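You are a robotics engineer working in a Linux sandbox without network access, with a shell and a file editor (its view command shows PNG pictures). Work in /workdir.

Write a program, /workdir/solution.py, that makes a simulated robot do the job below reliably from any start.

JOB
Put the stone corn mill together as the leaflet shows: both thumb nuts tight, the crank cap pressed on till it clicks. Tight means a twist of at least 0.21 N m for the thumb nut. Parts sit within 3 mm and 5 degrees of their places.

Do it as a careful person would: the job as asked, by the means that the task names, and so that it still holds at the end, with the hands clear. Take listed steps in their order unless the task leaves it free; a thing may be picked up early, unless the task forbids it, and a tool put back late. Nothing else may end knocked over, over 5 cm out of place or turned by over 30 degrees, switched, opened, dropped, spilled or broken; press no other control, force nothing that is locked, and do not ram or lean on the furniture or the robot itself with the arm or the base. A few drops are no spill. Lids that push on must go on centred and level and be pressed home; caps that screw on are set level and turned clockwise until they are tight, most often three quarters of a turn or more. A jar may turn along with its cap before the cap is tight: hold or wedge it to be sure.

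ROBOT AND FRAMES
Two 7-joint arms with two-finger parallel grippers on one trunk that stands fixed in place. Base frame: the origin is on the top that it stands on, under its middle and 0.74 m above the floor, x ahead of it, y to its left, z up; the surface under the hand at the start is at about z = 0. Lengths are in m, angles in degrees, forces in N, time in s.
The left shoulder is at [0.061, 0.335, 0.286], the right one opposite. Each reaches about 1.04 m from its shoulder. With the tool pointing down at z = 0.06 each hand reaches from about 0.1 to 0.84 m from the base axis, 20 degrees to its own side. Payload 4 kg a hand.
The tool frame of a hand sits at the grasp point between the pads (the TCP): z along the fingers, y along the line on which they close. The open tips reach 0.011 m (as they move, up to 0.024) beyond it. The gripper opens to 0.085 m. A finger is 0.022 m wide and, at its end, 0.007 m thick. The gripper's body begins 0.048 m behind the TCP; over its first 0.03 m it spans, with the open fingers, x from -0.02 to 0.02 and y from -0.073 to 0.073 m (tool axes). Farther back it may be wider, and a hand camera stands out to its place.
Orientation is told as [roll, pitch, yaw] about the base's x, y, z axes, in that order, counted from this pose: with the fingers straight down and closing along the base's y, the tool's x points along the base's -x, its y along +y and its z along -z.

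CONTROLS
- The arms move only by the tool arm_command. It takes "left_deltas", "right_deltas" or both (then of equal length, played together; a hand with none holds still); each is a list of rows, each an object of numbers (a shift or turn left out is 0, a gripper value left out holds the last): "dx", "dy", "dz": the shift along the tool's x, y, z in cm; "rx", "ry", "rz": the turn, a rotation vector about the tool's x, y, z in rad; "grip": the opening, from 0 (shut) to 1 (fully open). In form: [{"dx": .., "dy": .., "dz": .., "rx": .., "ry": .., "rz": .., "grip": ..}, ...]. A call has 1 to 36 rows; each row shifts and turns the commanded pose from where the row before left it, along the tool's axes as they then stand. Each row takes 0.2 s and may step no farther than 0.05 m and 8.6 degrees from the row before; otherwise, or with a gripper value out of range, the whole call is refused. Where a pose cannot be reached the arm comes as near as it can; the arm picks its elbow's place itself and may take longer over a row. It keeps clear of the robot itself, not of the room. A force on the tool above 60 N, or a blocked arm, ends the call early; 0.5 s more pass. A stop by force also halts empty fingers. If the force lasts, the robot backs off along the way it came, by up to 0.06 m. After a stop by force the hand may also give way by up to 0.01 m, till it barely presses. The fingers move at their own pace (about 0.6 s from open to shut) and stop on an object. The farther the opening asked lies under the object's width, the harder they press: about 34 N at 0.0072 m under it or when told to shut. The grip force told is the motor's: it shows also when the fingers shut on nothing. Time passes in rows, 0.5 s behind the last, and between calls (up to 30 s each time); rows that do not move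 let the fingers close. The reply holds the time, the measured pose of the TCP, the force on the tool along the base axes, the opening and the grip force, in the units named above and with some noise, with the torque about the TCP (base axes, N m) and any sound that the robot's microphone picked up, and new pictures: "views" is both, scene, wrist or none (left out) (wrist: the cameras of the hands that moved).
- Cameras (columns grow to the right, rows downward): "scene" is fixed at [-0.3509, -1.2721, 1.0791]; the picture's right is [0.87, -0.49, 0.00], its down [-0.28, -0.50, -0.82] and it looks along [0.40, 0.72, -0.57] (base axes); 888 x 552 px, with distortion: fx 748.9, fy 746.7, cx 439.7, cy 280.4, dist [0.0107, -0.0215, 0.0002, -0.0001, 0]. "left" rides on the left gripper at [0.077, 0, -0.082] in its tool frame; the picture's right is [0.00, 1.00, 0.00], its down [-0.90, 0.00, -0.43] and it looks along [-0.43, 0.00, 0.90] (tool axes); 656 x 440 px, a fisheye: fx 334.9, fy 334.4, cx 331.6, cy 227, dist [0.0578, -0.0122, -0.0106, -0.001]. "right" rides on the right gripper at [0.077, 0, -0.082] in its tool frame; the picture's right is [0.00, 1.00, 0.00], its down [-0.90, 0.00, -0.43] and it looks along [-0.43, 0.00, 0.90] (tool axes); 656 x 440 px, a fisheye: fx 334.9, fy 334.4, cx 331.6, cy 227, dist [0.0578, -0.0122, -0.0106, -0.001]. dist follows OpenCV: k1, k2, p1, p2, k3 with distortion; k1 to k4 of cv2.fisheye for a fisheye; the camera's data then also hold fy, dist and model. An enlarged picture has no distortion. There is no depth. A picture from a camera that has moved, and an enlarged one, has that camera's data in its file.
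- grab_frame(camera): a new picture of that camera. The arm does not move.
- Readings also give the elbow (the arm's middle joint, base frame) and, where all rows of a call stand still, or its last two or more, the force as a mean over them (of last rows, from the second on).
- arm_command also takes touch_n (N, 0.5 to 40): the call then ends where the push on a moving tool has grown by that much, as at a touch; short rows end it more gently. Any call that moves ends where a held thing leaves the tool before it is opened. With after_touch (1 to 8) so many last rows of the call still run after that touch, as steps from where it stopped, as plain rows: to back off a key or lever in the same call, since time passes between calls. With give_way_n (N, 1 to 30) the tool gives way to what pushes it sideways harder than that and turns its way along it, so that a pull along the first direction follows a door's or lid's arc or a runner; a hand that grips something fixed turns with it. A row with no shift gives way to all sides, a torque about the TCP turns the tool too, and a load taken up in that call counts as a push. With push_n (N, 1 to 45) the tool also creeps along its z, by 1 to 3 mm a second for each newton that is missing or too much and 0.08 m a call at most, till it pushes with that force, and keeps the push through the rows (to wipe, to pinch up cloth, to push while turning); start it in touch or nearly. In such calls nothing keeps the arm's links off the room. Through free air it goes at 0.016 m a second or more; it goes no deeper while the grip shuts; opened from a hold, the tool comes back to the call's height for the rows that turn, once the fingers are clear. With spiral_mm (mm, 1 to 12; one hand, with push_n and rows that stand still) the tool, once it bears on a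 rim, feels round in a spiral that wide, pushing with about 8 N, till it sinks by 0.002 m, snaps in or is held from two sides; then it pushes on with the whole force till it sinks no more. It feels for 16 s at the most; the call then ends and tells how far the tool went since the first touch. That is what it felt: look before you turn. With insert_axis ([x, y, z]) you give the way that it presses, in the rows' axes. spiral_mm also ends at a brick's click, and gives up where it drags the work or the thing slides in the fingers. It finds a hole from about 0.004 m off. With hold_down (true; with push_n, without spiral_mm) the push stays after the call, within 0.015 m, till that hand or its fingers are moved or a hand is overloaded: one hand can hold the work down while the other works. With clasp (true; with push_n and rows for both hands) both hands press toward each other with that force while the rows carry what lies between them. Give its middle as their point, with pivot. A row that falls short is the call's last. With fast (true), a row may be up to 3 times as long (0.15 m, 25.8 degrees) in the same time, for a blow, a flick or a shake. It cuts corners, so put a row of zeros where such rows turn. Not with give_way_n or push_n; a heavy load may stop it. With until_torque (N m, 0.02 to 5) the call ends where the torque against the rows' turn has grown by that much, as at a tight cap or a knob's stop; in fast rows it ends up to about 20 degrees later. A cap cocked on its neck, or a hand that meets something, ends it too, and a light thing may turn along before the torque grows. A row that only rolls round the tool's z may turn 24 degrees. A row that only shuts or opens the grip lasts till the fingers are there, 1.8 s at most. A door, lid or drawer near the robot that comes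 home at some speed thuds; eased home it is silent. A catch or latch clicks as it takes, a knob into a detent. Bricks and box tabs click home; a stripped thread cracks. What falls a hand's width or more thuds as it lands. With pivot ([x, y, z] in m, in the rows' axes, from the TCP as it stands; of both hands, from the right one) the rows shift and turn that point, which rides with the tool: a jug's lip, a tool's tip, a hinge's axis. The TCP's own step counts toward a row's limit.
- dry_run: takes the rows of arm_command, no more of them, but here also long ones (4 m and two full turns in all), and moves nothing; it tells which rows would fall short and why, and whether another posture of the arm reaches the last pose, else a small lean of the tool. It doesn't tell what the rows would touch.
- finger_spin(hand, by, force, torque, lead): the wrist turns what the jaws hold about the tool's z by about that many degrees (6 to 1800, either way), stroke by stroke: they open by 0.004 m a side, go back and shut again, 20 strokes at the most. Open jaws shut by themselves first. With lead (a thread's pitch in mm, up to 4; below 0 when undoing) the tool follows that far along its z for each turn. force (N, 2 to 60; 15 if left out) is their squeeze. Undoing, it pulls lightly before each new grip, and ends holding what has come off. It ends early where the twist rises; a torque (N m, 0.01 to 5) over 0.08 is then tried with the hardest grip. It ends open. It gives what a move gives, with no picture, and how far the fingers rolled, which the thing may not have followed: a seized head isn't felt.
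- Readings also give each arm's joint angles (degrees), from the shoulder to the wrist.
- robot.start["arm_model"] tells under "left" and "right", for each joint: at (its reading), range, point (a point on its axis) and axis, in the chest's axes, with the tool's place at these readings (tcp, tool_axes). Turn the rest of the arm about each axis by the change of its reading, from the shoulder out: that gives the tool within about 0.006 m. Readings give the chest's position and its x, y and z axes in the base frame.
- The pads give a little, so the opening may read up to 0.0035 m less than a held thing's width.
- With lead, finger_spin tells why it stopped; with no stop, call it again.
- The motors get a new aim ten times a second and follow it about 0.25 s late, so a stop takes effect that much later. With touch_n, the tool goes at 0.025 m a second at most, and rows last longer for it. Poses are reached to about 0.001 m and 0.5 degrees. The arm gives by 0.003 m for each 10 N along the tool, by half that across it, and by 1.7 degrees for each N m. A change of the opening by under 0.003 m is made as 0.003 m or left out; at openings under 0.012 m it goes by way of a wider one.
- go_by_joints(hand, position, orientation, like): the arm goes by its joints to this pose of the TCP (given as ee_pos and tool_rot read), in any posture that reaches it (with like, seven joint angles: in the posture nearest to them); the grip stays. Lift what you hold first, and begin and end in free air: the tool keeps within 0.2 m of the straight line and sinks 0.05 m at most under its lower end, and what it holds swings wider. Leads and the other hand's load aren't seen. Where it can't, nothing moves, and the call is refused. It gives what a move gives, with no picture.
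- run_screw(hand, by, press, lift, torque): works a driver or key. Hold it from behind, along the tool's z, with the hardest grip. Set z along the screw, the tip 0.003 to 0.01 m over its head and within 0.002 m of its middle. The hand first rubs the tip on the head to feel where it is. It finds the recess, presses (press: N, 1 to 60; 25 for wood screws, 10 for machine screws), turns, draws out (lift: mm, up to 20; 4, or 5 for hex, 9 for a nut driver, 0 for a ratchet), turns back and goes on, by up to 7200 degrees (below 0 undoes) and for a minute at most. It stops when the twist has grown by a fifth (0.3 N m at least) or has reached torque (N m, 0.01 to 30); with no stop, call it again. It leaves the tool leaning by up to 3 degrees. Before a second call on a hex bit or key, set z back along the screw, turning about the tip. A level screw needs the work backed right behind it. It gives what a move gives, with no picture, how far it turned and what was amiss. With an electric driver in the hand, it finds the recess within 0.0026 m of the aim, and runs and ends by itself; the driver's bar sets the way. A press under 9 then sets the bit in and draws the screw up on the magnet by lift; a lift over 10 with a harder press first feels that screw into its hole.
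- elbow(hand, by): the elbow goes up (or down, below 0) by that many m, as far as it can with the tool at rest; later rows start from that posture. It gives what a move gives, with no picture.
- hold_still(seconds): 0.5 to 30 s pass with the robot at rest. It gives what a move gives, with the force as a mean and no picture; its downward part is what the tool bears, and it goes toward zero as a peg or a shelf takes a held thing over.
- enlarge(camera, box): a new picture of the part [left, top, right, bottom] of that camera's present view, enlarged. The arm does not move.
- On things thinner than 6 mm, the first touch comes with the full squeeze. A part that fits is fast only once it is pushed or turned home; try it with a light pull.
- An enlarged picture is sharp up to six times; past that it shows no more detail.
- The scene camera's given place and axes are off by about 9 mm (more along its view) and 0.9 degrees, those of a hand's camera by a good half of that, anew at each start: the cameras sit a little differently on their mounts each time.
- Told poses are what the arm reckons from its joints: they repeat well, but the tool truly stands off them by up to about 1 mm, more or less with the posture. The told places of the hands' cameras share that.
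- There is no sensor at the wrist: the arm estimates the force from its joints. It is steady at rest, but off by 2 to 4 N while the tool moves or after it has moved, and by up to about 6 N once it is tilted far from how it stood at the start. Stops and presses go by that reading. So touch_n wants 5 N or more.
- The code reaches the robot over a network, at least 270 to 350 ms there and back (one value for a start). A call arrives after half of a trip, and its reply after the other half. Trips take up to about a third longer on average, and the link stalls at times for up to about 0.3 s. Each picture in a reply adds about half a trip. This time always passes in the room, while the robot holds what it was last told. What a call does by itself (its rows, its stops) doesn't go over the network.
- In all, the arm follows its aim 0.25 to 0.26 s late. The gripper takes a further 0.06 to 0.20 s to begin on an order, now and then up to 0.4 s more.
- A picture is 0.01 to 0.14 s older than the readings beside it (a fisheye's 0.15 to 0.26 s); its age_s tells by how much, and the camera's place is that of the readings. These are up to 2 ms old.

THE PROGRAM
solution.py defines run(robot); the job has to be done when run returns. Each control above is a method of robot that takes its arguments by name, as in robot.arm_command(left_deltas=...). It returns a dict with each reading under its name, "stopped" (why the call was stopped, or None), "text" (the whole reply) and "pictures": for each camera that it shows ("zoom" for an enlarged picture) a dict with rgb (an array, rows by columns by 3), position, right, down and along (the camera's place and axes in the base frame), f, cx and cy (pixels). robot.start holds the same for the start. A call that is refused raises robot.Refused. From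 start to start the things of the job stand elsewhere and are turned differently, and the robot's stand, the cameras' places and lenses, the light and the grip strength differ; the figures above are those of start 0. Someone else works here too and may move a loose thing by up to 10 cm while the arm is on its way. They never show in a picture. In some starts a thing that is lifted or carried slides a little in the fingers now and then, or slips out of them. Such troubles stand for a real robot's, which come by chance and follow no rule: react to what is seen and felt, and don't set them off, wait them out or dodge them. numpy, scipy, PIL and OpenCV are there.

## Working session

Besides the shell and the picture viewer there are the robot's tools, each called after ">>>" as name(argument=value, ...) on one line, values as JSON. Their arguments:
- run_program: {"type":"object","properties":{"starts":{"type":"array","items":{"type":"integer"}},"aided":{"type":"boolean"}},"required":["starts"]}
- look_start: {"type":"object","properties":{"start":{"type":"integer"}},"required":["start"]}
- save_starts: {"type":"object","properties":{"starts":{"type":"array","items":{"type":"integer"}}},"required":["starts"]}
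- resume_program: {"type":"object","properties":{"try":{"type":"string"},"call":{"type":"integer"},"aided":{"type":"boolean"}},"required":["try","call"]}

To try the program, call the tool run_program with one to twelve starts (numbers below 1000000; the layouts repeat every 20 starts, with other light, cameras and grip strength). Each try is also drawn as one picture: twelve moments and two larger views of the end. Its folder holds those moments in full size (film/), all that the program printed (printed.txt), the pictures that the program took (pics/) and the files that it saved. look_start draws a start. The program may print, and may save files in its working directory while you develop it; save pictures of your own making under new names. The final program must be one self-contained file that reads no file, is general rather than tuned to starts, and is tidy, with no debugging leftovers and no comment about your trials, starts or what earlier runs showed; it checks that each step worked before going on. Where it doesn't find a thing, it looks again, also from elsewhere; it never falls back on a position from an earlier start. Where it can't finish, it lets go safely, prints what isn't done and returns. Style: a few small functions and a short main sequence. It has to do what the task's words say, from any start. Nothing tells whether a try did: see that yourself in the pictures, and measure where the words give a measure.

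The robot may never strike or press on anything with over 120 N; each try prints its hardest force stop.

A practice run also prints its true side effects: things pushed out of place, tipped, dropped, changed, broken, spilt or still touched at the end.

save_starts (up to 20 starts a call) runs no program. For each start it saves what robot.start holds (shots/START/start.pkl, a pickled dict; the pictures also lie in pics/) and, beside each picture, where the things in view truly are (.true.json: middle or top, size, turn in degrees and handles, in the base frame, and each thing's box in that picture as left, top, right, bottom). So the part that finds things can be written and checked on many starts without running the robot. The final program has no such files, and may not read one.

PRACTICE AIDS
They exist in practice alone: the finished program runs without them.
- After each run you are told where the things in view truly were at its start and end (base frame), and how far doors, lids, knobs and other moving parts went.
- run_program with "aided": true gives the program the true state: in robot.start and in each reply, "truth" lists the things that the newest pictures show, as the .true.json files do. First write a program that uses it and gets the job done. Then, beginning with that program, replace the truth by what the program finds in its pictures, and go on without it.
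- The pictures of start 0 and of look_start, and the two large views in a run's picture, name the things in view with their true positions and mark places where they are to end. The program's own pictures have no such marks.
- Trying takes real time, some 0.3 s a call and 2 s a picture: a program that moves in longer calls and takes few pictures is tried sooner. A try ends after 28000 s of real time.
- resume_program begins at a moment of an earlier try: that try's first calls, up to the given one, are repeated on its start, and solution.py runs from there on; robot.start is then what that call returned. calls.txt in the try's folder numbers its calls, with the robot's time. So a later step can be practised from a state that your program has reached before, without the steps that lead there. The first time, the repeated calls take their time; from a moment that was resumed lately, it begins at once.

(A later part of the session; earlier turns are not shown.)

>>> run_program(starts=[540,541,542,543,544,545,546,547,548,549,550,551])

```text
start 540: the program ran to its end; ended at 1326 s after 474 calls; force stops 0; side effects: none; picture: runs/047_start540/film.png
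truly, at the start (base frame, m): masa pan middle [0.52, 0.31, 0.027], turned -158.0 degrees; mill spindle middle [0.482, 0.125, 0.097], turned -90.0 degrees; lower millstone middle [0.277, 0.275, 0.029], turned -90.0 degrees; upper millstone middle [0.277, 0.14, 0.03], turned -90.0 degrees; feed worm middle [0.503, -0.019, 0.041], turned 131.0 degrees; spacer sleeve middle [0.376, -0.242, 0.03], turned -102.0 degrees; spacer sleeve middle [0.223, -0.338, 0.03], turned 103.0 degrees; mill hopper middle [0.462, -0.302, 0.035], turned -90.0 degrees; mill crank middle [0.332, -0.297, 0.034], turned -90.0 degrees; thumb nut middle [0.281, -0.338, 0.021], turned 169.0 degrees; thumb nut middle [0.311, -0.396, 0.021], turned 57.0 degrees; crank cap middle [0.25, -0.087, 0.02], turned -166.0 degrees; mill foot middle [0.372, -0.04, 0.078], turned -90.0 degrees; white parts board middle [0.372, -0.04, 0.024], turned -90.0 degrees; mill leaflet middle [0.663, -0.079, 0.133], turned -88.0 degrees; red salsa jar middle [0.252, -0.535, 0.036], turned -100.0 degrees
truly, at the end (base frame, m): masa pan middle [0.373, -0.041, 0.045], turned 128.0 degrees; mill spindle middle [0.372, -0.04, 0.115], turned -89.0 degrees; lower millstone middle [0.373, -0.04, 0.083], turned -76.0 degrees; upper millstone middle [0.373, -0.04, 0.104], turned -76.0 degrees; feed worm middle [0.372, -0.04, 0.129], turned 130.0 degrees; spacer sleeve middle [0.372, -0.136, 0.104], turned -75.0 degrees; spacer sleeve middle [0.372, 0.056, 0.104], turned -79.0 degrees; mill hopper middle [0.371, -0.04, 0.145], turned -90.0 degrees; mill crank middle [0.329, -0.041, 0.193], turned -179.0 degrees; thumb nut middle [0.372, -0.136, 0.136], turned 176.0 degrees; thumb nut middle [0.372, 0.056, 0.136], turned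 59.0 degrees; crank cap middle [0.372, -0.04, 0.197], turned -136.0 degrees; red salsa jar middle [0.252, -0.535, 0.036], turned -100.0 degrees; green salsa jar middle [0.272, -0.625, 0.036], turned -98.0 degrees; masa flour box middle [0.292, -0.73, 0.038], turned -7.0 degrees
the mill is assembled

start 541: the program ran to its end; ended at 1534 s after 541 calls; force stops 0; side effects: none; picture: runs/047_start541/film.png
truly, at the start (base frame, m): masa pan middle [0.42, 0.276, 0.027], turned -126.0 degrees; mill spindle middle [0.432, 0.075, 0.097], turned -90.0 degrees; lower millstone middle [0.227, 0.225, 0.029], turned -90.0 degrees; upper millstone middle [0.227, 0.09, 0.03], turned -90.0 degrees; feed worm middle [0.475, -0.173, 0.041], turned 57.0 degrees; spacer sleeve middle [0.323, -0.343, 0.03], turned -155.0 degrees; spacer sleeve middle [0.173, -0.242, 0.03], turned -36.0 degrees; mill hopper middle [0.412, -0.352, 0.035], turned -90.0 degrees; mill crank middle [0.282, -0.347, 0.034], turned -90.0 degrees; thumb nut middle [0.214, -0.254, 0.021], turned -92.0 degrees; thumb nut middle [0.324, -0.409, 0.021], turned -74.0 degrees; crank cap middle [0.208, 0.007, 0.02], turned -153.0 degrees; mill leaflet middle [0.613, -0.081, 0.133], turned -90.0 degrees; mill foot middle [0.322, -0.09, 0.078], turned -90.0 degrees; white parts board middle [0.322, -0.09, 0.024], turned -90.0 degrees
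truly, at the end (base frame, m): masa pan middle [0.322, -0.09, 0.045], turned -169.0 degrees; mill spindle middle [0.322, -0.089, 0.115], turned -89.0 degrees; lower millstone middle [0.323, -0.089, 0.083], turned -111.0 degrees; upper millstone middle [0.323, -0.09, 0.104], turned 45.0 degrees; feed worm middle [0.322, -0.089, 0.129], turned 83.0 degrees; spacer sleeve middle [0.322, -0.186, 0.104], turned -126.0 degrees; spacer sleeve middle [0.322, 0.006, 0.104], turned -51.0 degrees; mill hopper middle [0.322, -0.09, 0.145], turned 90.0 degrees; mill crank middle [0.28, -0.09, 0.193], turned -179.0 degrees; thumb nut middle [0.322, 0.006, 0.136], turned -165.0 degrees; thumb nut middle [0.322, -0.186, 0.136], turned -11.0 degrees; crank cap middle [0.322, -0.089, 0.197], turned 177.0 degrees; red salsa jar middle [0.202, -0.585, 0.036], turned -100.0 degrees; green salsa jar middle [0.222, -0.675, 0.036], turned -98.0 degrees; masa flour box middle [0.242, -0.78, 0.038], turned -7.0 degrees
the lower stone is not where it was
the part slipped out of the fingers
the mill is assembled

start 542: the program ran to its end; ended at 1333 s after 474 calls; force stops 0; side effects: none; picture: runs/047_start542/film.png
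truly, at the start (base frame, m): masa pan middle [0.469, 0.311, 0.027], turned -137.0 degrees; mill spindle middle [0.482, 0.125, 0.097], turned -90.0 degrees; lower millstone middle [0.278, 0.312, 0.029], turned -173.0 degrees; upper millstone middle [0.277, 0.14, 0.03], turned -90.0 degrees; feed worm middle [0.372, -0.199, 0.041], turned -10.0 degrees; spacer sleeve middle [0.291, -0.309, 0.03], turned 37.0 degrees; spacer sleeve middle [0.453, -0.262, 0.03], turned -4.0 degrees; mill hopper middle [0.493, -0.357, 0.035], turned 0.0 degrees; mill crank middle [0.262, -0.382, 0.034], turned -149.0 degrees; thumb nut middle [0.254, -0.05, 0.021], turned -77.0 degrees; thumb nut middle [0.267, -0.161, 0.021], turned 177.0 degrees; crank cap middle [0.223, -0.138, 0.02], turned 92.0 degrees; mill foot middle [0.372, -0.04, 0.078], turned -90.0 degrees; white parts board middle [0.372, -0.04, 0.024], turned -90.0 degrees; mill leaflet middle [0.676, -0.061, 0.133], turned -89.0 degrees
truly, at the end (base frame, m): masa pan middle [0.373, -0.04, 0.045], turned -165.0 degrees; mill spindle middle [0.373, -0.04, 0.115], turned -91.0 degrees; lower millstone middle [0.373, -0.04, 0.083], turned -158.0 degrees; upper millstone middle [0.373, -0.04, 0.104], turned -76.0 degrees; feed worm middle [0.373, -0.041, 0.129], turned 5.0 degrees; spacer sleeve middle [0.372, -0.136, 0.104], turned 67.0 degrees; spacer sleeve middle [0.372, 0.057, 0.104], turned 101.0 degrees; mill hopper middle [0.372, -0.04, 0.145], turned 90.0 degrees; mill crank middle [0.33, -0.039, 0.193], turned 179.0 degrees; thumb nut middle [0.372, 0.056, 0.136], turned -25.0 degrees; thumb nut middle [0.372, -0.136, 0.136], turned 156.0 degrees; crank cap middle [0.373, -0.04, 0.197], turned 122.0 degrees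; red salsa jar middle [0.252, -0.535, 0.036], turned -100.0 degrees; green salsa jar middle [0.272, -0.625, 0.036], turned -98.0 degrees; masa flour box middle [0.292, -0.73, 0.038], turned -7.0 degrees
the pan is not where it was
the mill is assembled

start 543: the program ran to its end; ended at 1244 s after 445 calls; force stops 0; side effects: none; picture: runs/047_start543/film.png
truly, at the start (base frame, m): masa pan middle [0.389, 0.376, 0.027], turned -82.0 degrees; mill spindle middle [0.432, 0.175, 0.097], turned -90.0 degrees; lower millstone middle [0.196, 0.322, 0.029], turned -62.0 degrees; upper millstone middle [0.227, 0.19, 0.03], turned -90.0 degrees; feed worm middle [0.324, 0.187, 0.041], turned 70.0 degrees; spacer sleeve middle [0.182, 0.049, 0.03], turned -7.0 degrees; spacer sleeve middle [0.191, -0.102, 0.03], turned 103.0 degrees; mill hopper middle [0.412, -0.252, 0.035], turned -90.0 degrees; mill crank middle [0.238, -0.259, 0.034], turned -170.0 degrees; thumb nut middle [0.292, -0.355, 0.021], turned -92.0 degrees; thumb nut middle [0.215, -0.357, 0.021], turned 82.0 degrees; crank cap middle [0.207, -0.002, 0.02], turned -109.0 degrees; mill foot middle [0.322, 0.01, 0.078], turned -90.0 degrees; mill leaflet middle [0.612, -0.078, 0.133], turned -87.0 degrees; white parts board middle [0.322, 0.01, 0.024], turned -90.0 degrees
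truly, at the end (base frame, m): masa pan middle [0.322, 0.01, 0.045], turned -142.0 degrees; mill spindle middle [0.322, 0.01, 0.115], turned -90.0 degrees; lower millstone middle [0.323, 0.01, 0.083], turned -7.0 degrees; upper millstone middle [0.322, 0.01, 0.104], turned -59.0 degrees; feed worm middle [0.322, 0.01, 0.129], turned 55.0 degrees; spacer sleeve middle [0.322, -0.085, 0.104], turned -37.0 degrees; spacer sleeve middle [0.322, 0.106, 0.104], turned 133.0 degrees; mill hopper middle [0.321, 0.01, 0.145], turned -90.0 degrees; mill crank middle [0.279, 0.01, 0.193], turned -180.0 degrees; thumb nut middle [0.322, 0.106, 0.136], turned -108.0 degrees; thumb nut middle [0.322, -0.086, 0.136], turned -138.0 degrees; crank cap middle [0.322, 0.01, 0.197], turned -50.0 degrees; red salsa jar middle [0.202, -0.485, 0.036], turned -100.0 degrees; green salsa jar middle [0.222, -0.575, 0.036], turned -98.0 degrees; masa flour box middle [0.242, -0.68, 0.038], turned -7.0 degrees
the mill is assembled

start 544: the program ran to its end; ended at 1471 s after 511 calls; force stops 0; side effects: none; picture: runs/047_start544/film.png
truly, at the start (base frame, m): masa pan middle [0.453, 0.285, 0.027], turned -179.0 degrees; mill spindle middle [0.482, 0.125, 0.097], turned -90.0 degrees; lower millstone middle [0.286, 0.294, 0.029], turned -104.0 degrees; upper millstone middle [0.277, 0.14, 0.03], turned -90.0 degrees; feed worm middle [0.526, 0.019, 0.041], turned 92.0 degrees; spacer sleeve middle [0.255, -0.026, 0.03], turned -94.0 degrees; spacer sleeve middle [0.246, -0.121, 0.03], turned -138.0 degrees; mill hopper middle [0.492, -0.346, 0.035], turned -91.0 degrees; mill crank middle [0.341, -0.394, 0.034], turned -45.0 degrees; thumb nut middle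 [0.297, -0.295, 0.021], turned -52.0 degrees; thumb nut middle [0.39, -0.305, 0.021], turned -71.0 degrees; crank cap middle [0.321, -0.227, 0.02], turned 2.0 degrees; mill leaflet middle [0.671, 0.082, 0.133], turned -90.0 degrees; mill foot middle [0.372, -0.04, 0.078], turned -90.0 degrees; white parts board middle [0.372, -0.04, 0.024], turned -90.0 degrees; red salsa jar middle [0.252, -0.535, 0.036], turned -100.0 degrees
truly, at the end (base frame, m): masa pan middle [0.373, -0.041, 0.045], turned 137.0 degrees; mill spindle middle [0.372, -0.04, 0.115], turned -91.0 degrees; lower millstone middle [0.373, -0.04, 0.083], turned -97.0 degrees; upper millstone middle [0.373, -0.039, 0.104], turned -76.0 degrees; feed worm middle [0.372, -0.04, 0.129], turned 110.0 degrees; spacer sleeve middle [0.372, -0.135, 0.104], turned -82.0 degrees; spacer sleeve middle [0.373, 0.056, 0.104], turned -112.0 degrees; mill hopper middle [0.372, -0.04, 0.145], turned -90.0 degrees; mill crank middle [0.329, -0.039, 0.193], turned 179.0 degrees; thumb nut middle [0.372, -0.136, 0.136], turned -35.0 degrees; thumb nut middle [0.372, 0.056, 0.136], turned -40.0 degrees; crank cap middle [0.371, -0.04, 0.197], turned 28.0 degrees; red salsa jar middle [0.252, -0.535, 0.036], turned -100.0 degrees; green salsa jar middle [0.272, -0.625, 0.036], turned -98.0 degrees; masa flour box middle [0.292, -0.73, 0.038], turned -7.0 degrees; mill leaflet middle [0.671, 0.082, 0.133], turned -90.0 degrees
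the part slipped out of the fingers
the mill is assembled

start 545: the program ran to its end; ended at 1225 s after 450 calls; force stops 0; side effects: none; picture: runs/047_start545/film.png
truly, at the start (base frame, m): masa pan middle [0.509, 0.295, 0.027], turned 109.0 degrees; mill spindle middle [0.482, 0.125, 0.097], turned -90.0 degrees; lower millstone middle [0.269, 0.309, 0.029], turned 14.0 degrees; upper millstone middle [0.277, 0.14, 0.03], turned -90.0 degrees; feed worm middle [0.51, -0.022, 0.041], turned 129.0 degrees; spacer sleeve middle [0.251, -0.407, 0.03], turned 176.0 degrees; spacer sleeve middle [0.232, -0.236, 0.03], turned -15.0 degrees; mill hopper middle [0.485, -0.366, 0.035], turned -151.0 degrees; mill crank middle [0.332, -0.297, 0.034], turned -90.0 degrees; thumb nut middle [0.276, -0.329, 0.021], turned -138.0 degrees; thumb nut middle [0.31, -0.391, 0.021], turned -16.0 degrees; crank cap middle [0.257, 0.03, 0.02], turned -41.0 degrees; mill foot middle [0.372, -0.04, 0.078], turned -90.0 degrees; mill leaflet middle [0.662, -0.04, 0.133], turned -90.0 degrees; white parts board middle [0.372, -0.04, 0.024], turned -90.0 degrees
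truly, at the end (base frame, m): masa pan middle [0.372, -0.041, 0.045], turned 34.0 degrees; mill spindle middle [0.373, -0.04, 0.115], turned -89.0 degrees; lower millstone middle [0.373, -0.039, 0.083], turned 36.0 degrees; upper millstone middle [0.373, -0.039, 0.104], turned -75.0 degrees; feed worm middle [0.373, -0.04, 0.129], turned 128.0 degrees; spacer sleeve middle [0.372, -0.136, 0.104], turned -66.0 degrees; spacer sleeve middle [0.372, 0.056, 0.104], turned 0.0 degrees; mill hopper middle [0.372, -0.04, 0.145], turned -90.0 degrees; mill crank middle [0.33, -0.041, 0.193], turned -179.0 degrees; thumb nut middle [0.372, -0.136, 0.136], turned 180.0 degrees; thumb nut middle [0.372, 0.056, 0.136], turned -14.0 degrees; crank cap middle [0.373, -0.039, 0.197], turned -86.0 degrees; red salsa jar middle [0.252, -0.535, 0.036], turned -100.0 degrees; green salsa jar middle [0.272, -0.625, 0.036], turned -98.0 degrees; masa flour box middle [0.292, -0.73, 0.038], turned -7.0 degrees
the part slipped out of the fingers
the mill is assembled

start 546: the program ran to its end; ended at 1416 s after 509 calls; force stops 0; side effects: none; picture: runs/047_start546/film.png
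truly, at the start (base frame, m): masa pan middle [0.479, 0.313, 0.027], turned 127.0 degrees; mill spindle middle [0.482, 0.125, 0.097], turned -90.0 degrees; lower millstone middle [0.266, 0.302, 0.029], turned -147.0 degrees; upper millstone middle [0.277, 0.14, 0.03], turned -90.0 degrees; feed worm middle [0.492, -0.142, 0.041], turned -8.0 degrees; spacer sleeve middle [0.277, -0.308, 0.03], turned 138.0 degrees; spacer sleeve middle [0.311, -0.257, 0.03], turned -19.0 degrees; mill hopper middle [0.462, -0.302, 0.035], turned -90.0 degrees; mill crank middle [0.236, -0.123, 0.034], turned -72.0 degrees; thumb nut middle [0.346, -0.343, 0.021], turned -106.0 degrees; thumb nut middle [0.267, -0.378, 0.021], turned -90.0 degrees; crank cap middle [0.229, -0.338, 0.02], turned -74.0 degrees; mill foot middle [0.372, -0.04, 0.078], turned -90.0 degrees; white parts board middle [0.372, -0.04, 0.024], turned -90.0 degrees; mill leaflet middle [0.664, -0.027, 0.133], turned -87.0 degrees
truly, at the end (base frame, m): masa pan middle [0.372, -0.041, 0.045], turned 84.0 degrees; mill spindle middle [0.372, -0.04, 0.115], turned -92.0 degrees; lower millstone middle [0.373, -0.041, 0.083], turned -144.0 degrees; upper millstone middle [0.374, -0.04, 0.104], turned -76.0 degrees; feed worm middle [0.373, -0.04, 0.129], turned 21.0 degrees; spacer sleeve middle [0.372, -0.135, 0.104], turned -119.0 degrees; spacer sleeve middle [0.372, 0.057, 0.104], turned 25.0 degrees; mill hopper middle [0.371, -0.04, 0.145], turned -90.0 degrees; mill crank middle [0.33, -0.039, 0.193], turned 178.0 degrees; thumb nut middle [0.372, 0.056, 0.136], turned -73.0 degrees; thumb nut middle [0.372, -0.136, 0.136], turned 32.0 degrees; crank cap middle [0.373, -0.04, 0.197], turned 61.0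 degrees; red salsa jar middle [0.252, -0.535, 0.036], turned -100.0 degrees; green salsa jar middle [0.272, -0.625, 0.036], turned -98.0 degrees; masa flour box middle [0.292, -0.73, 0.038], turned -7.0 degrees
the lower stone is not in the fingers
the part slipped out of the fingers
the mill is assembled

start 547: the program ran to its end; ended at 1195 s after 435 calls; force stops 0; side effects: none; picture: runs/047_start547/film.png
truly, at the start (base frame, m): masa pan middle [0.442, 0.255, 0.027], turned -90.0 degrees; mill spindle middle [0.482, 0.125, 0.097], turned -90.0 degrees; lower millstone middle [0.227, 0.318, 0.029], turned -26.0 degrees; upper millstone middle [0.248, 0.178, 0.03], turned -84.0 degrees; feed worm middle [0.526, -0.008, 0.041], turned -65.0 degrees; spacer sleeve middle [0.353, 0.122, 0.03], turned -28.0 degrees; spacer sleeve middle [0.227, -0.026, 0.03], turned -51.0 degrees; mill hopper middle [0.45, -0.405, 0.035], turned -85.0 degrees; mill crank middle [0.404, -0.249, 0.034], turned 13.0 degrees; thumb nut middle [0.289, -0.279, 0.021], turned 162.0 degrees; thumb nut middle [0.223, -0.356, 0.021], turned 2.0 degrees; crank cap middle [0.27, -0.36, 0.02], turned 52.0 degrees; mill leaflet middle [0.665, -0.046, 0.133], turned -93.0 degrees; mill foot middle [0.372, -0.04, 0.078], turned -90.0 degrees; white parts board middle [0.372, -0.04, 0.024], turned -90.0 degrees
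truly, at the end (base frame, m): masa pan middle [0.372, -0.04, 0.045], turned -120.0 degrees; mill spindle middle [0.372, -0.04, 0.115], turned -91.0 degrees; lower millstone middle [0.373, -0.04, 0.083], turned 4.0 degrees; upper millstone middle [0.372, -0.04, 0.104], turned 80.0 degrees; feed worm middle [0.373, -0.04, 0.129], turned -50.0 degrees; spacer sleeve middle [0.372, -0.136, 0.104], turned -103.0 degrees; spacer sleeve middle [0.372, 0.056, 0.104], turned -35.0 degrees; mill hopper middle [0.373, -0.04, 0.145], turned 90.0 degrees; mill crank middle [0.33, -0.04, 0.193], turned 179.0 degrees; thumb nut middle [0.372, 0.056, 0.136], turned 136.0 degrees; thumb nut middle [0.372, -0.136, 0.136], turned 123.0 degrees; crank cap middle [0.372, -0.04, 0.197], turned 168.0 degrees; red salsa jar middle [0.252, -0.535, 0.036], turned -100.0 degrees; green salsa jar middle [0.272, -0.625, 0.036], turned -98.0 degrees; masa flour box middle [0.292, -0.73, 0.038], turned -7.0 degrees
the mill is assembled

start 548: the program ran to its end; ended at 1335 s after 480 calls; force stops 0; side effects: none; picture: runs/047_start548/film.png
truly, at the start (base frame, m): masa pan middle [0.381, 0.248, 0.027], turned -85.0 degrees; mill spindle middle [0.432, 0.075, 0.097], turned -90.0 degrees; lower millstone middle [0.21, 0.271, 0.029], turned -108.0 degrees; upper millstone middle [0.179, 0.028, 0.03], turned -174.0 degrees; feed worm middle [0.432, -0.162, 0.041], turned -30.0 degrees; spacer sleeve middle [0.186, -0.09, 0.03], turned -15.0 degrees; spacer sleeve middle [0.256, -0.36, 0.03], turned -43.0 degrees; mill hopper middle [0.412, -0.352, 0.035], turned -90.0 degrees; mill crank middle [0.274, -0.445, 0.034], turned 147.0 degrees; thumb nut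 middle [0.319, -0.313, 0.021], turned 99.0 degrees; thumb nut middle [0.178, -0.414, 0.021], turned 47.0 degrees; crank cap middle [0.203, -0.236, 0.02], turned -118.0 degrees; red salsa jar middle [0.202, -0.585, 0.036], turned -100.0 degrees; mill leaflet middle [0.617, -0.121, 0.133], turned -91.0 degrees; green salsa jar middle [0.222, -0.675, 0.036], turned -98.0 degrees; mill foot middle [0.322, -0.09, 0.078], turned -90.0 degrees
truly, at the end (base frame, m): masa pan middle [0.322, -0.09, 0.045], turned -129.0 degrees; mill spindle middle [0.323, -0.09, 0.115], turned -90.0 degrees; lower millstone middle [0.323, -0.09, 0.083], turned -68.0 degrees; upper millstone middle [0.324, -0.09, 0.104], turned -155.0 degrees; feed worm middle [0.323, -0.09, 0.129], turned -8.0 degrees; spacer sleeve middle [0.322, 0.006, 0.104], turned -17.0 degrees; spacer sleeve middle [0.322, -0.186, 0.104], turned -88.0 degrees; mill hopper middle [0.322, -0.09, 0.145], turned 90.0 degrees; mill crank middle [0.281, -0.091, 0.194], turned 180.0 degrees; thumb nut middle [0.322, 0.006, 0.136], turned 135.0 degrees; thumb nut middle [0.322, -0.186, 0.136], turned 86.0 degrees; crank cap middle [0.323, -0.091, 0.197], turned -57.0 degrees; red salsa jar middle [0.202, -0.585, 0.036], turned -100.0 degrees; green salsa jar middle [0.222, -0.675, 0.036], turned -98.0 degrees; masa flour box middle [0.242, -0.78, 0.038], turned -7.0 degrees
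the part slipped out of the fingers
the mill is assembled

start 549: the program ran to its end; ended at 1281 s after 460 calls; force stops 0; side effects: none; picture: runs/047_start549/film.png
truly, at the start (base frame, m): masa pan middle [0.48, 0.314, 0.027], turned 27.0 degrees; mill spindle middle [0.482, 0.125, 0.097], turned -90.0 degrees; lower millstone middle [0.225, 0.31, 0.029], turned -35.0 degrees; upper millstone middle [0.277, 0.14, 0.03], turned -90.0 degrees; feed worm middle [0.492, 0.027, 0.041], turned -87.0 degrees; spacer sleeve middle [0.247, -0.062, 0.03], turned 0.0 degrees; spacer sleeve middle [0.277, -0.261, 0.03], turned -63.0 degrees; mill hopper middle [0.462, -0.302, 0.035], turned -90.0 degrees; mill crank middle [0.333, -0.315, 0.034], turned -4.0 degrees; thumb nut middle [0.267, -0.187, 0.021], turned 16.0 degrees; thumb nut middle [0.302, -0.375, 0.021], turned 38.0 degrees; crank cap middle [0.247, -0.002, 0.02], turned -61.0 degrees; mill leaflet middle [0.659, -0.039, 0.133], turned -91.0 degrees; mill foot middle [0.372, -0.04, 0.078], turned -90.0 degrees; white parts board middle [0.372, -0.04, 0.024], turned -90.0 degrees
truly, at the end (base frame, m): masa pan middle [0.372, -0.041, 0.045], turned -17.0 degrees; mill spindle middle [0.372, -0.04, 0.115], turned -90.0 degrees; lower millstone middle [0.373, -0.04, 0.083], turned -7.0 degrees; upper millstone middle [0.372, -0.04, 0.104], turned -76.0 degrees; feed worm middle [0.373, -0.04, 0.129], turned -87.0 degrees; spacer sleeve middle [0.372, 0.056, 0.104], turned -18.0 degrees; spacer sleeve middle [0.371, -0.136, 0.104], turned -110.0 degrees; mill hopper middle [0.371, -0.04, 0.145], turned -90.0 degrees; mill crank middle [0.33, -0.04, 0.193], turned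 180.0 degrees; thumb nut middle [0.372, 0.056, 0.136], turned 64.0 degrees; thumb nut middle [0.372, -0.136, 0.136], turned -1.0 degrees; crank cap middle [0.372, -0.04, 0.197], turned -107.0 degrees; red salsa jar middle [0.252, -0.535, 0.036], turned -100.0 degrees; green salsa jar middle [0.272, -0.625, 0.036], turned -98.0 degrees; masa flour box middle [0.292, -0.73, 0.038], turned -7.0 degrees
the part slipped out of the fingers
the mill is assembled

start 550: the program ran to its end; ended at 1378 s after 479 calls; force stops 0; side effects: none; picture: runs/047_start550/film.png
truly, at the start (base frame, m): masa pan middle [0.442, 0.255, 0.027], turned -90.0 degrees; mill spindle middle [0.482, 0.125, 0.097], turned -90.0 degrees; lower millstone middle [0.277, 0.275, 0.029], turned -90.0 degrees; upper millstone middle [0.277, 0.14, 0.03], turned -90.0 degrees; feed worm middle [0.53, 0.079, 0.041], turned -169.0 degrees; spacer sleeve middle [0.32, -0.199, 0.03], turned 177.0 degrees; spacer sleeve middle [0.23, -0.318, 0.03], turned 147.0 degrees; mill hopper middle [0.459, -0.334, 0.035], turned 79.0 degrees; mill crank middle [0.303, -0.29, 0.034], turned -90.0 degrees; thumb nut middle [0.251, -0.119, 0.021], turned 10.0 degrees; thumb nut middle [0.226, -0.187, 0.021], turned 90.0 degrees; crank cap middle [0.253, 0.026, 0.02], turned 15.0 degrees; mill leaflet middle [0.667, 0.008, 0.133], turned -87.0 degrees; mill foot middle [0.372, -0.04, 0.078], turned -90.0 degrees; white parts board middle [0.372, -0.04, 0.024], turned -90.0 degrees; red salsa jar middle [0.252, -0.535, 0.036], turned -100.0 degrees
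truly, at the end (base frame, m): masa pan middle [0.371, -0.04, 0.045], turned -119.0 degrees; mill spindle middle [0.372, -0.04, 0.115], turned -90.0 degrees; lower millstone middle [0.373, -0.04, 0.083], turned -75.0 degrees; upper millstone middle [0.373, -0.039, 0.104], turned -75.0 degrees; feed worm middle [0.372, -0.04, 0.129], turned 175.0 degrees; spacer sleeve middle [0.371, -0.136, 0.104], turned 132.0 degrees; spacer sleeve middle [0.372, 0.057, 0.104], turned -47.0 degrees; mill hopper middle [0.371, -0.04, 0.145], turned 90.0 degrees; mill crank middle [0.329, -0.04, 0.193], turned -180.0 degrees; thumb nut middle [0.372, 0.056, 0.136], turned 2.0 degrees; thumb nut middle [0.372, -0.136, 0.136], turned 47.0 degrees; crank cap middle [0.372, -0.04, 0.197], turned -30.0 degrees; red salsa jar middle [0.252, -0.535, 0.036], turned -100.0 degrees; green salsa jar middle [0.272, -0.625, 0.036], turned -98.0 degrees; masa flour box middle [0.292, -0.73, 0.038], turned -7.0 degrees
the upper stone is not in the fingers
the mill is assembled

start 551: the program ran to its end; ended at 1850 s after 709 calls; force stops 0; side effects: none; picture: runs/047_start551/film.png
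truly, at the start (base frame, m): masa pan middle [0.442, 0.305, 0.027], turned -90.0 degrees; mill spindle middle [0.482, 0.175, 0.097], turned -90.0 degrees; lower millstone middle [0.25, 0.352, 0.029], turned 145.0 degrees; upper millstone middle [0.277, 0.19, 0.03], turned -90.0 degrees; feed worm middle [0.525, 0.202, 0.041], turned 5.0 degrees; spacer sleeve middle [0.293, -0.284, 0.03], turned 116.0 degrees; spacer sleeve middle [0.226, -0.075, 0.03], turned -38.0 degrees; mill hopper middle [0.462, -0.252, 0.035], turned -90.0 degrees; mill crank middle [0.322, -0.181, 0.034], turned 26.0 degrees; thumb nut middle [0.31, -0.332, 0.021], turned -30.0 degrees; thumb nut middle [0.247, -0.281, 0.021], turned 170.0 degrees; crank cap middle [0.228, -0.185, 0.02], turned 91.0 degrees; mill foot middle [0.372, 0.01, 0.078], turned -90.0 degrees; mill leaflet middle [0.653, 0.016, 0.133], turned -91.0 degrees; white parts board middle [0.372, 0.01, 0.024], turned -90.0 degrees; red salsa jar middle [0.252, -0.485, 0.036], turned -100.0 degrees
truly, at the end (base frame, m): masa pan middle [0.372, 0.01, 0.045], turned -129.0 degrees; mill spindle middle [0.373, 0.01, 0.115], turned -84.0 degrees; lower millstone middle [0.373, 0.011, 0.083], turned 159.0 degrees; upper millstone middle [0.372, 0.011, 0.104], turned -76.0 degrees; feed worm middle [0.373, 0.01, 0.129], turned -35.0 degrees; spacer sleeve middle [0.372, -0.086, 0.104], turned 147.0 degrees; spacer sleeve middle [0.372, 0.107, 0.104], turned -8.0 degrees; mill hopper middle [0.373, 0.01, 0.145], turned -90.0 degrees; mill crank middle [0.324, -0.212, 0.024], turned 37.0 degrees; thumb nut middle [0.372, -0.086, 0.136], turned -12.0 degrees; thumb nut middle [0.372, 0.106, 0.136], turned 157.0 degrees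; crank cap middle [0.228, -0.185, 0.02], turned 91.0 degrees; red salsa jar middle [0.252, -0.485, 0.036], turned -100.0 degrees; green salsa jar middle [0.272, -0.575, 0.036], turned -98.0 degrees; masa flour box middle [0.292, -0.68, 0.038], turned -7.0 degrees; mill foot middle [0.372, 0.01, 0.078], turned -90.0 degrees
the part slipped out of the fingers
the crank is not where it was
the crank is not where it was
the crank is not where it was
the crank is not where it was
the crank is not where it was
the crank is not where it was
the crank is not where it was
the crank is not where it was
the crank is not in the fingers
the crank is not where it was
there is no way to take the crank
there is no way to take the crank
the crank was not found
there is no way to take the crank
the crank is not where it was
the crank is not where it was
gave up on the crank; not done: crank, cap
```

View /workdir/runs/047_start551/film.png

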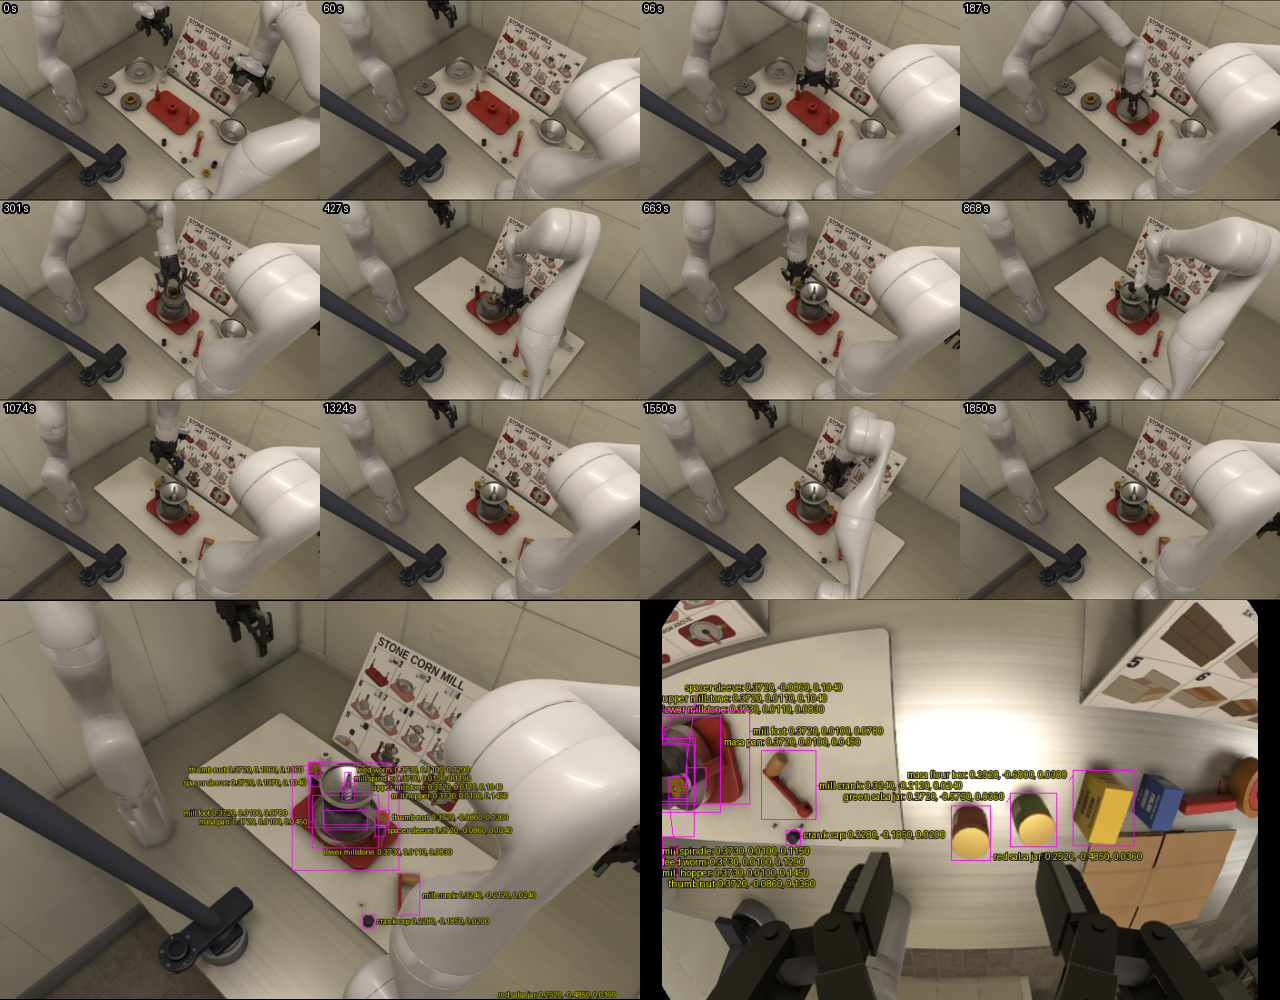

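```bash
cd /workdir; d=runs/047_start551; grep -n -E "enlarge|grab" $d/calls.txt | awk -F'[: ]' '$1>330' | head -24 | tr '\n' ';'; echo; ls $d/pics | grep png | awk -F_ '$1>380' | head -26 | tr '\n' ' '; sed -n '345,385p' $d/calls.txt | tr '\n' ';'
```

```text
367:367 1029.7 s enlarge;371:371 1044.0 s enlarge;386:386 1074.8 s grab_frame;388:388 1078.3 s grab_frame;390:390 1082.0 s grab_frame;394:394 1091.8 s grab_frame;396:396 1095.5 s grab_frame;398:398 1099.2 s grab_frame;403:403 1123.7 s enlarge;412:412 1142.0 s grab_frame;414:414 1145.5 s grab_frame;416:416 1149.2 s grab_frame;421:421 1160.7 s grab_frame;423:423 1164.4 s grab_frame;425:425 1168.1 s grab_frame;429:429 1189.0 s enlarge;438:438 1204.5 s enlarge;448:448 1228.6 s enlarge;463:463 1252.9 s grab_frame;465:465 1256.6 s grab_frame;467:467 1260.1 s grab_frame;471:471 1269.3 s grab_frame;473:473 1272.8 s grab_frame;475:475 1276.3 s grab_frame;
419_zoom.png 423_zoom.png 439_left.png 441_left.png 443_left.png 447_right.png 449_right.png 451_right.png 456_zoom.png 466_left.png 468_left.png 470_left.png 475_right.png 477_right.png 479_right.png 483_zoom.png 493_zoom.png 503_zoom.png 518_right.png 521_right.png 523_right.png 527_left.png 529_left.png 531_left.png 534_zoom.png 543_left.png 345 987.1 s arm_command;346 988.8 s arm_command;347 996.9 s arm_command;348 998.4 s arm_command;349 1000.3 s arm_command;350 1002.0 s arm_command;351 1003.5 s arm_command;352 1005.0 s arm_command;353 1006.2 s arm_command;354 1007.7 s arm_command;355 1012.0 s arm_command;356 1013.5 s arm_command;357 1014.8 s arm_command;358 1016.3 s arm_command;359 1018.5 s arm_command;360 1020.0 s arm_command;361 1022.0 s arm_command;362 1023.5 s arm_command;363 1024.8 s arm_command;364 1026.5 s arm_command;365 1027.8 s arm_command;366 1029.2 s arm_command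;367 1029.7 s enlarge;368 1035.5 s arm_command;369 1036.7 s arm_command;370 1043.6 s arm_command;371 1044.0 s enlarge;372 1046.7 s arm_command;373 1050.7 s arm_command;374 1052.4 s arm_command;375 1054.1 s arm_command;376 1055.9 s arm_command;377 1057.6 s arm_command;378 1059.0 s arm_command;379 1061.2 s arm_command;380 1062.5 s arm_command;381 1063.9 s arm_command;382 1065.2 s arm_command;383 1066.5 s arm_command;384 1068.4 s arm_command;385 1074.4 s arm_command;
```

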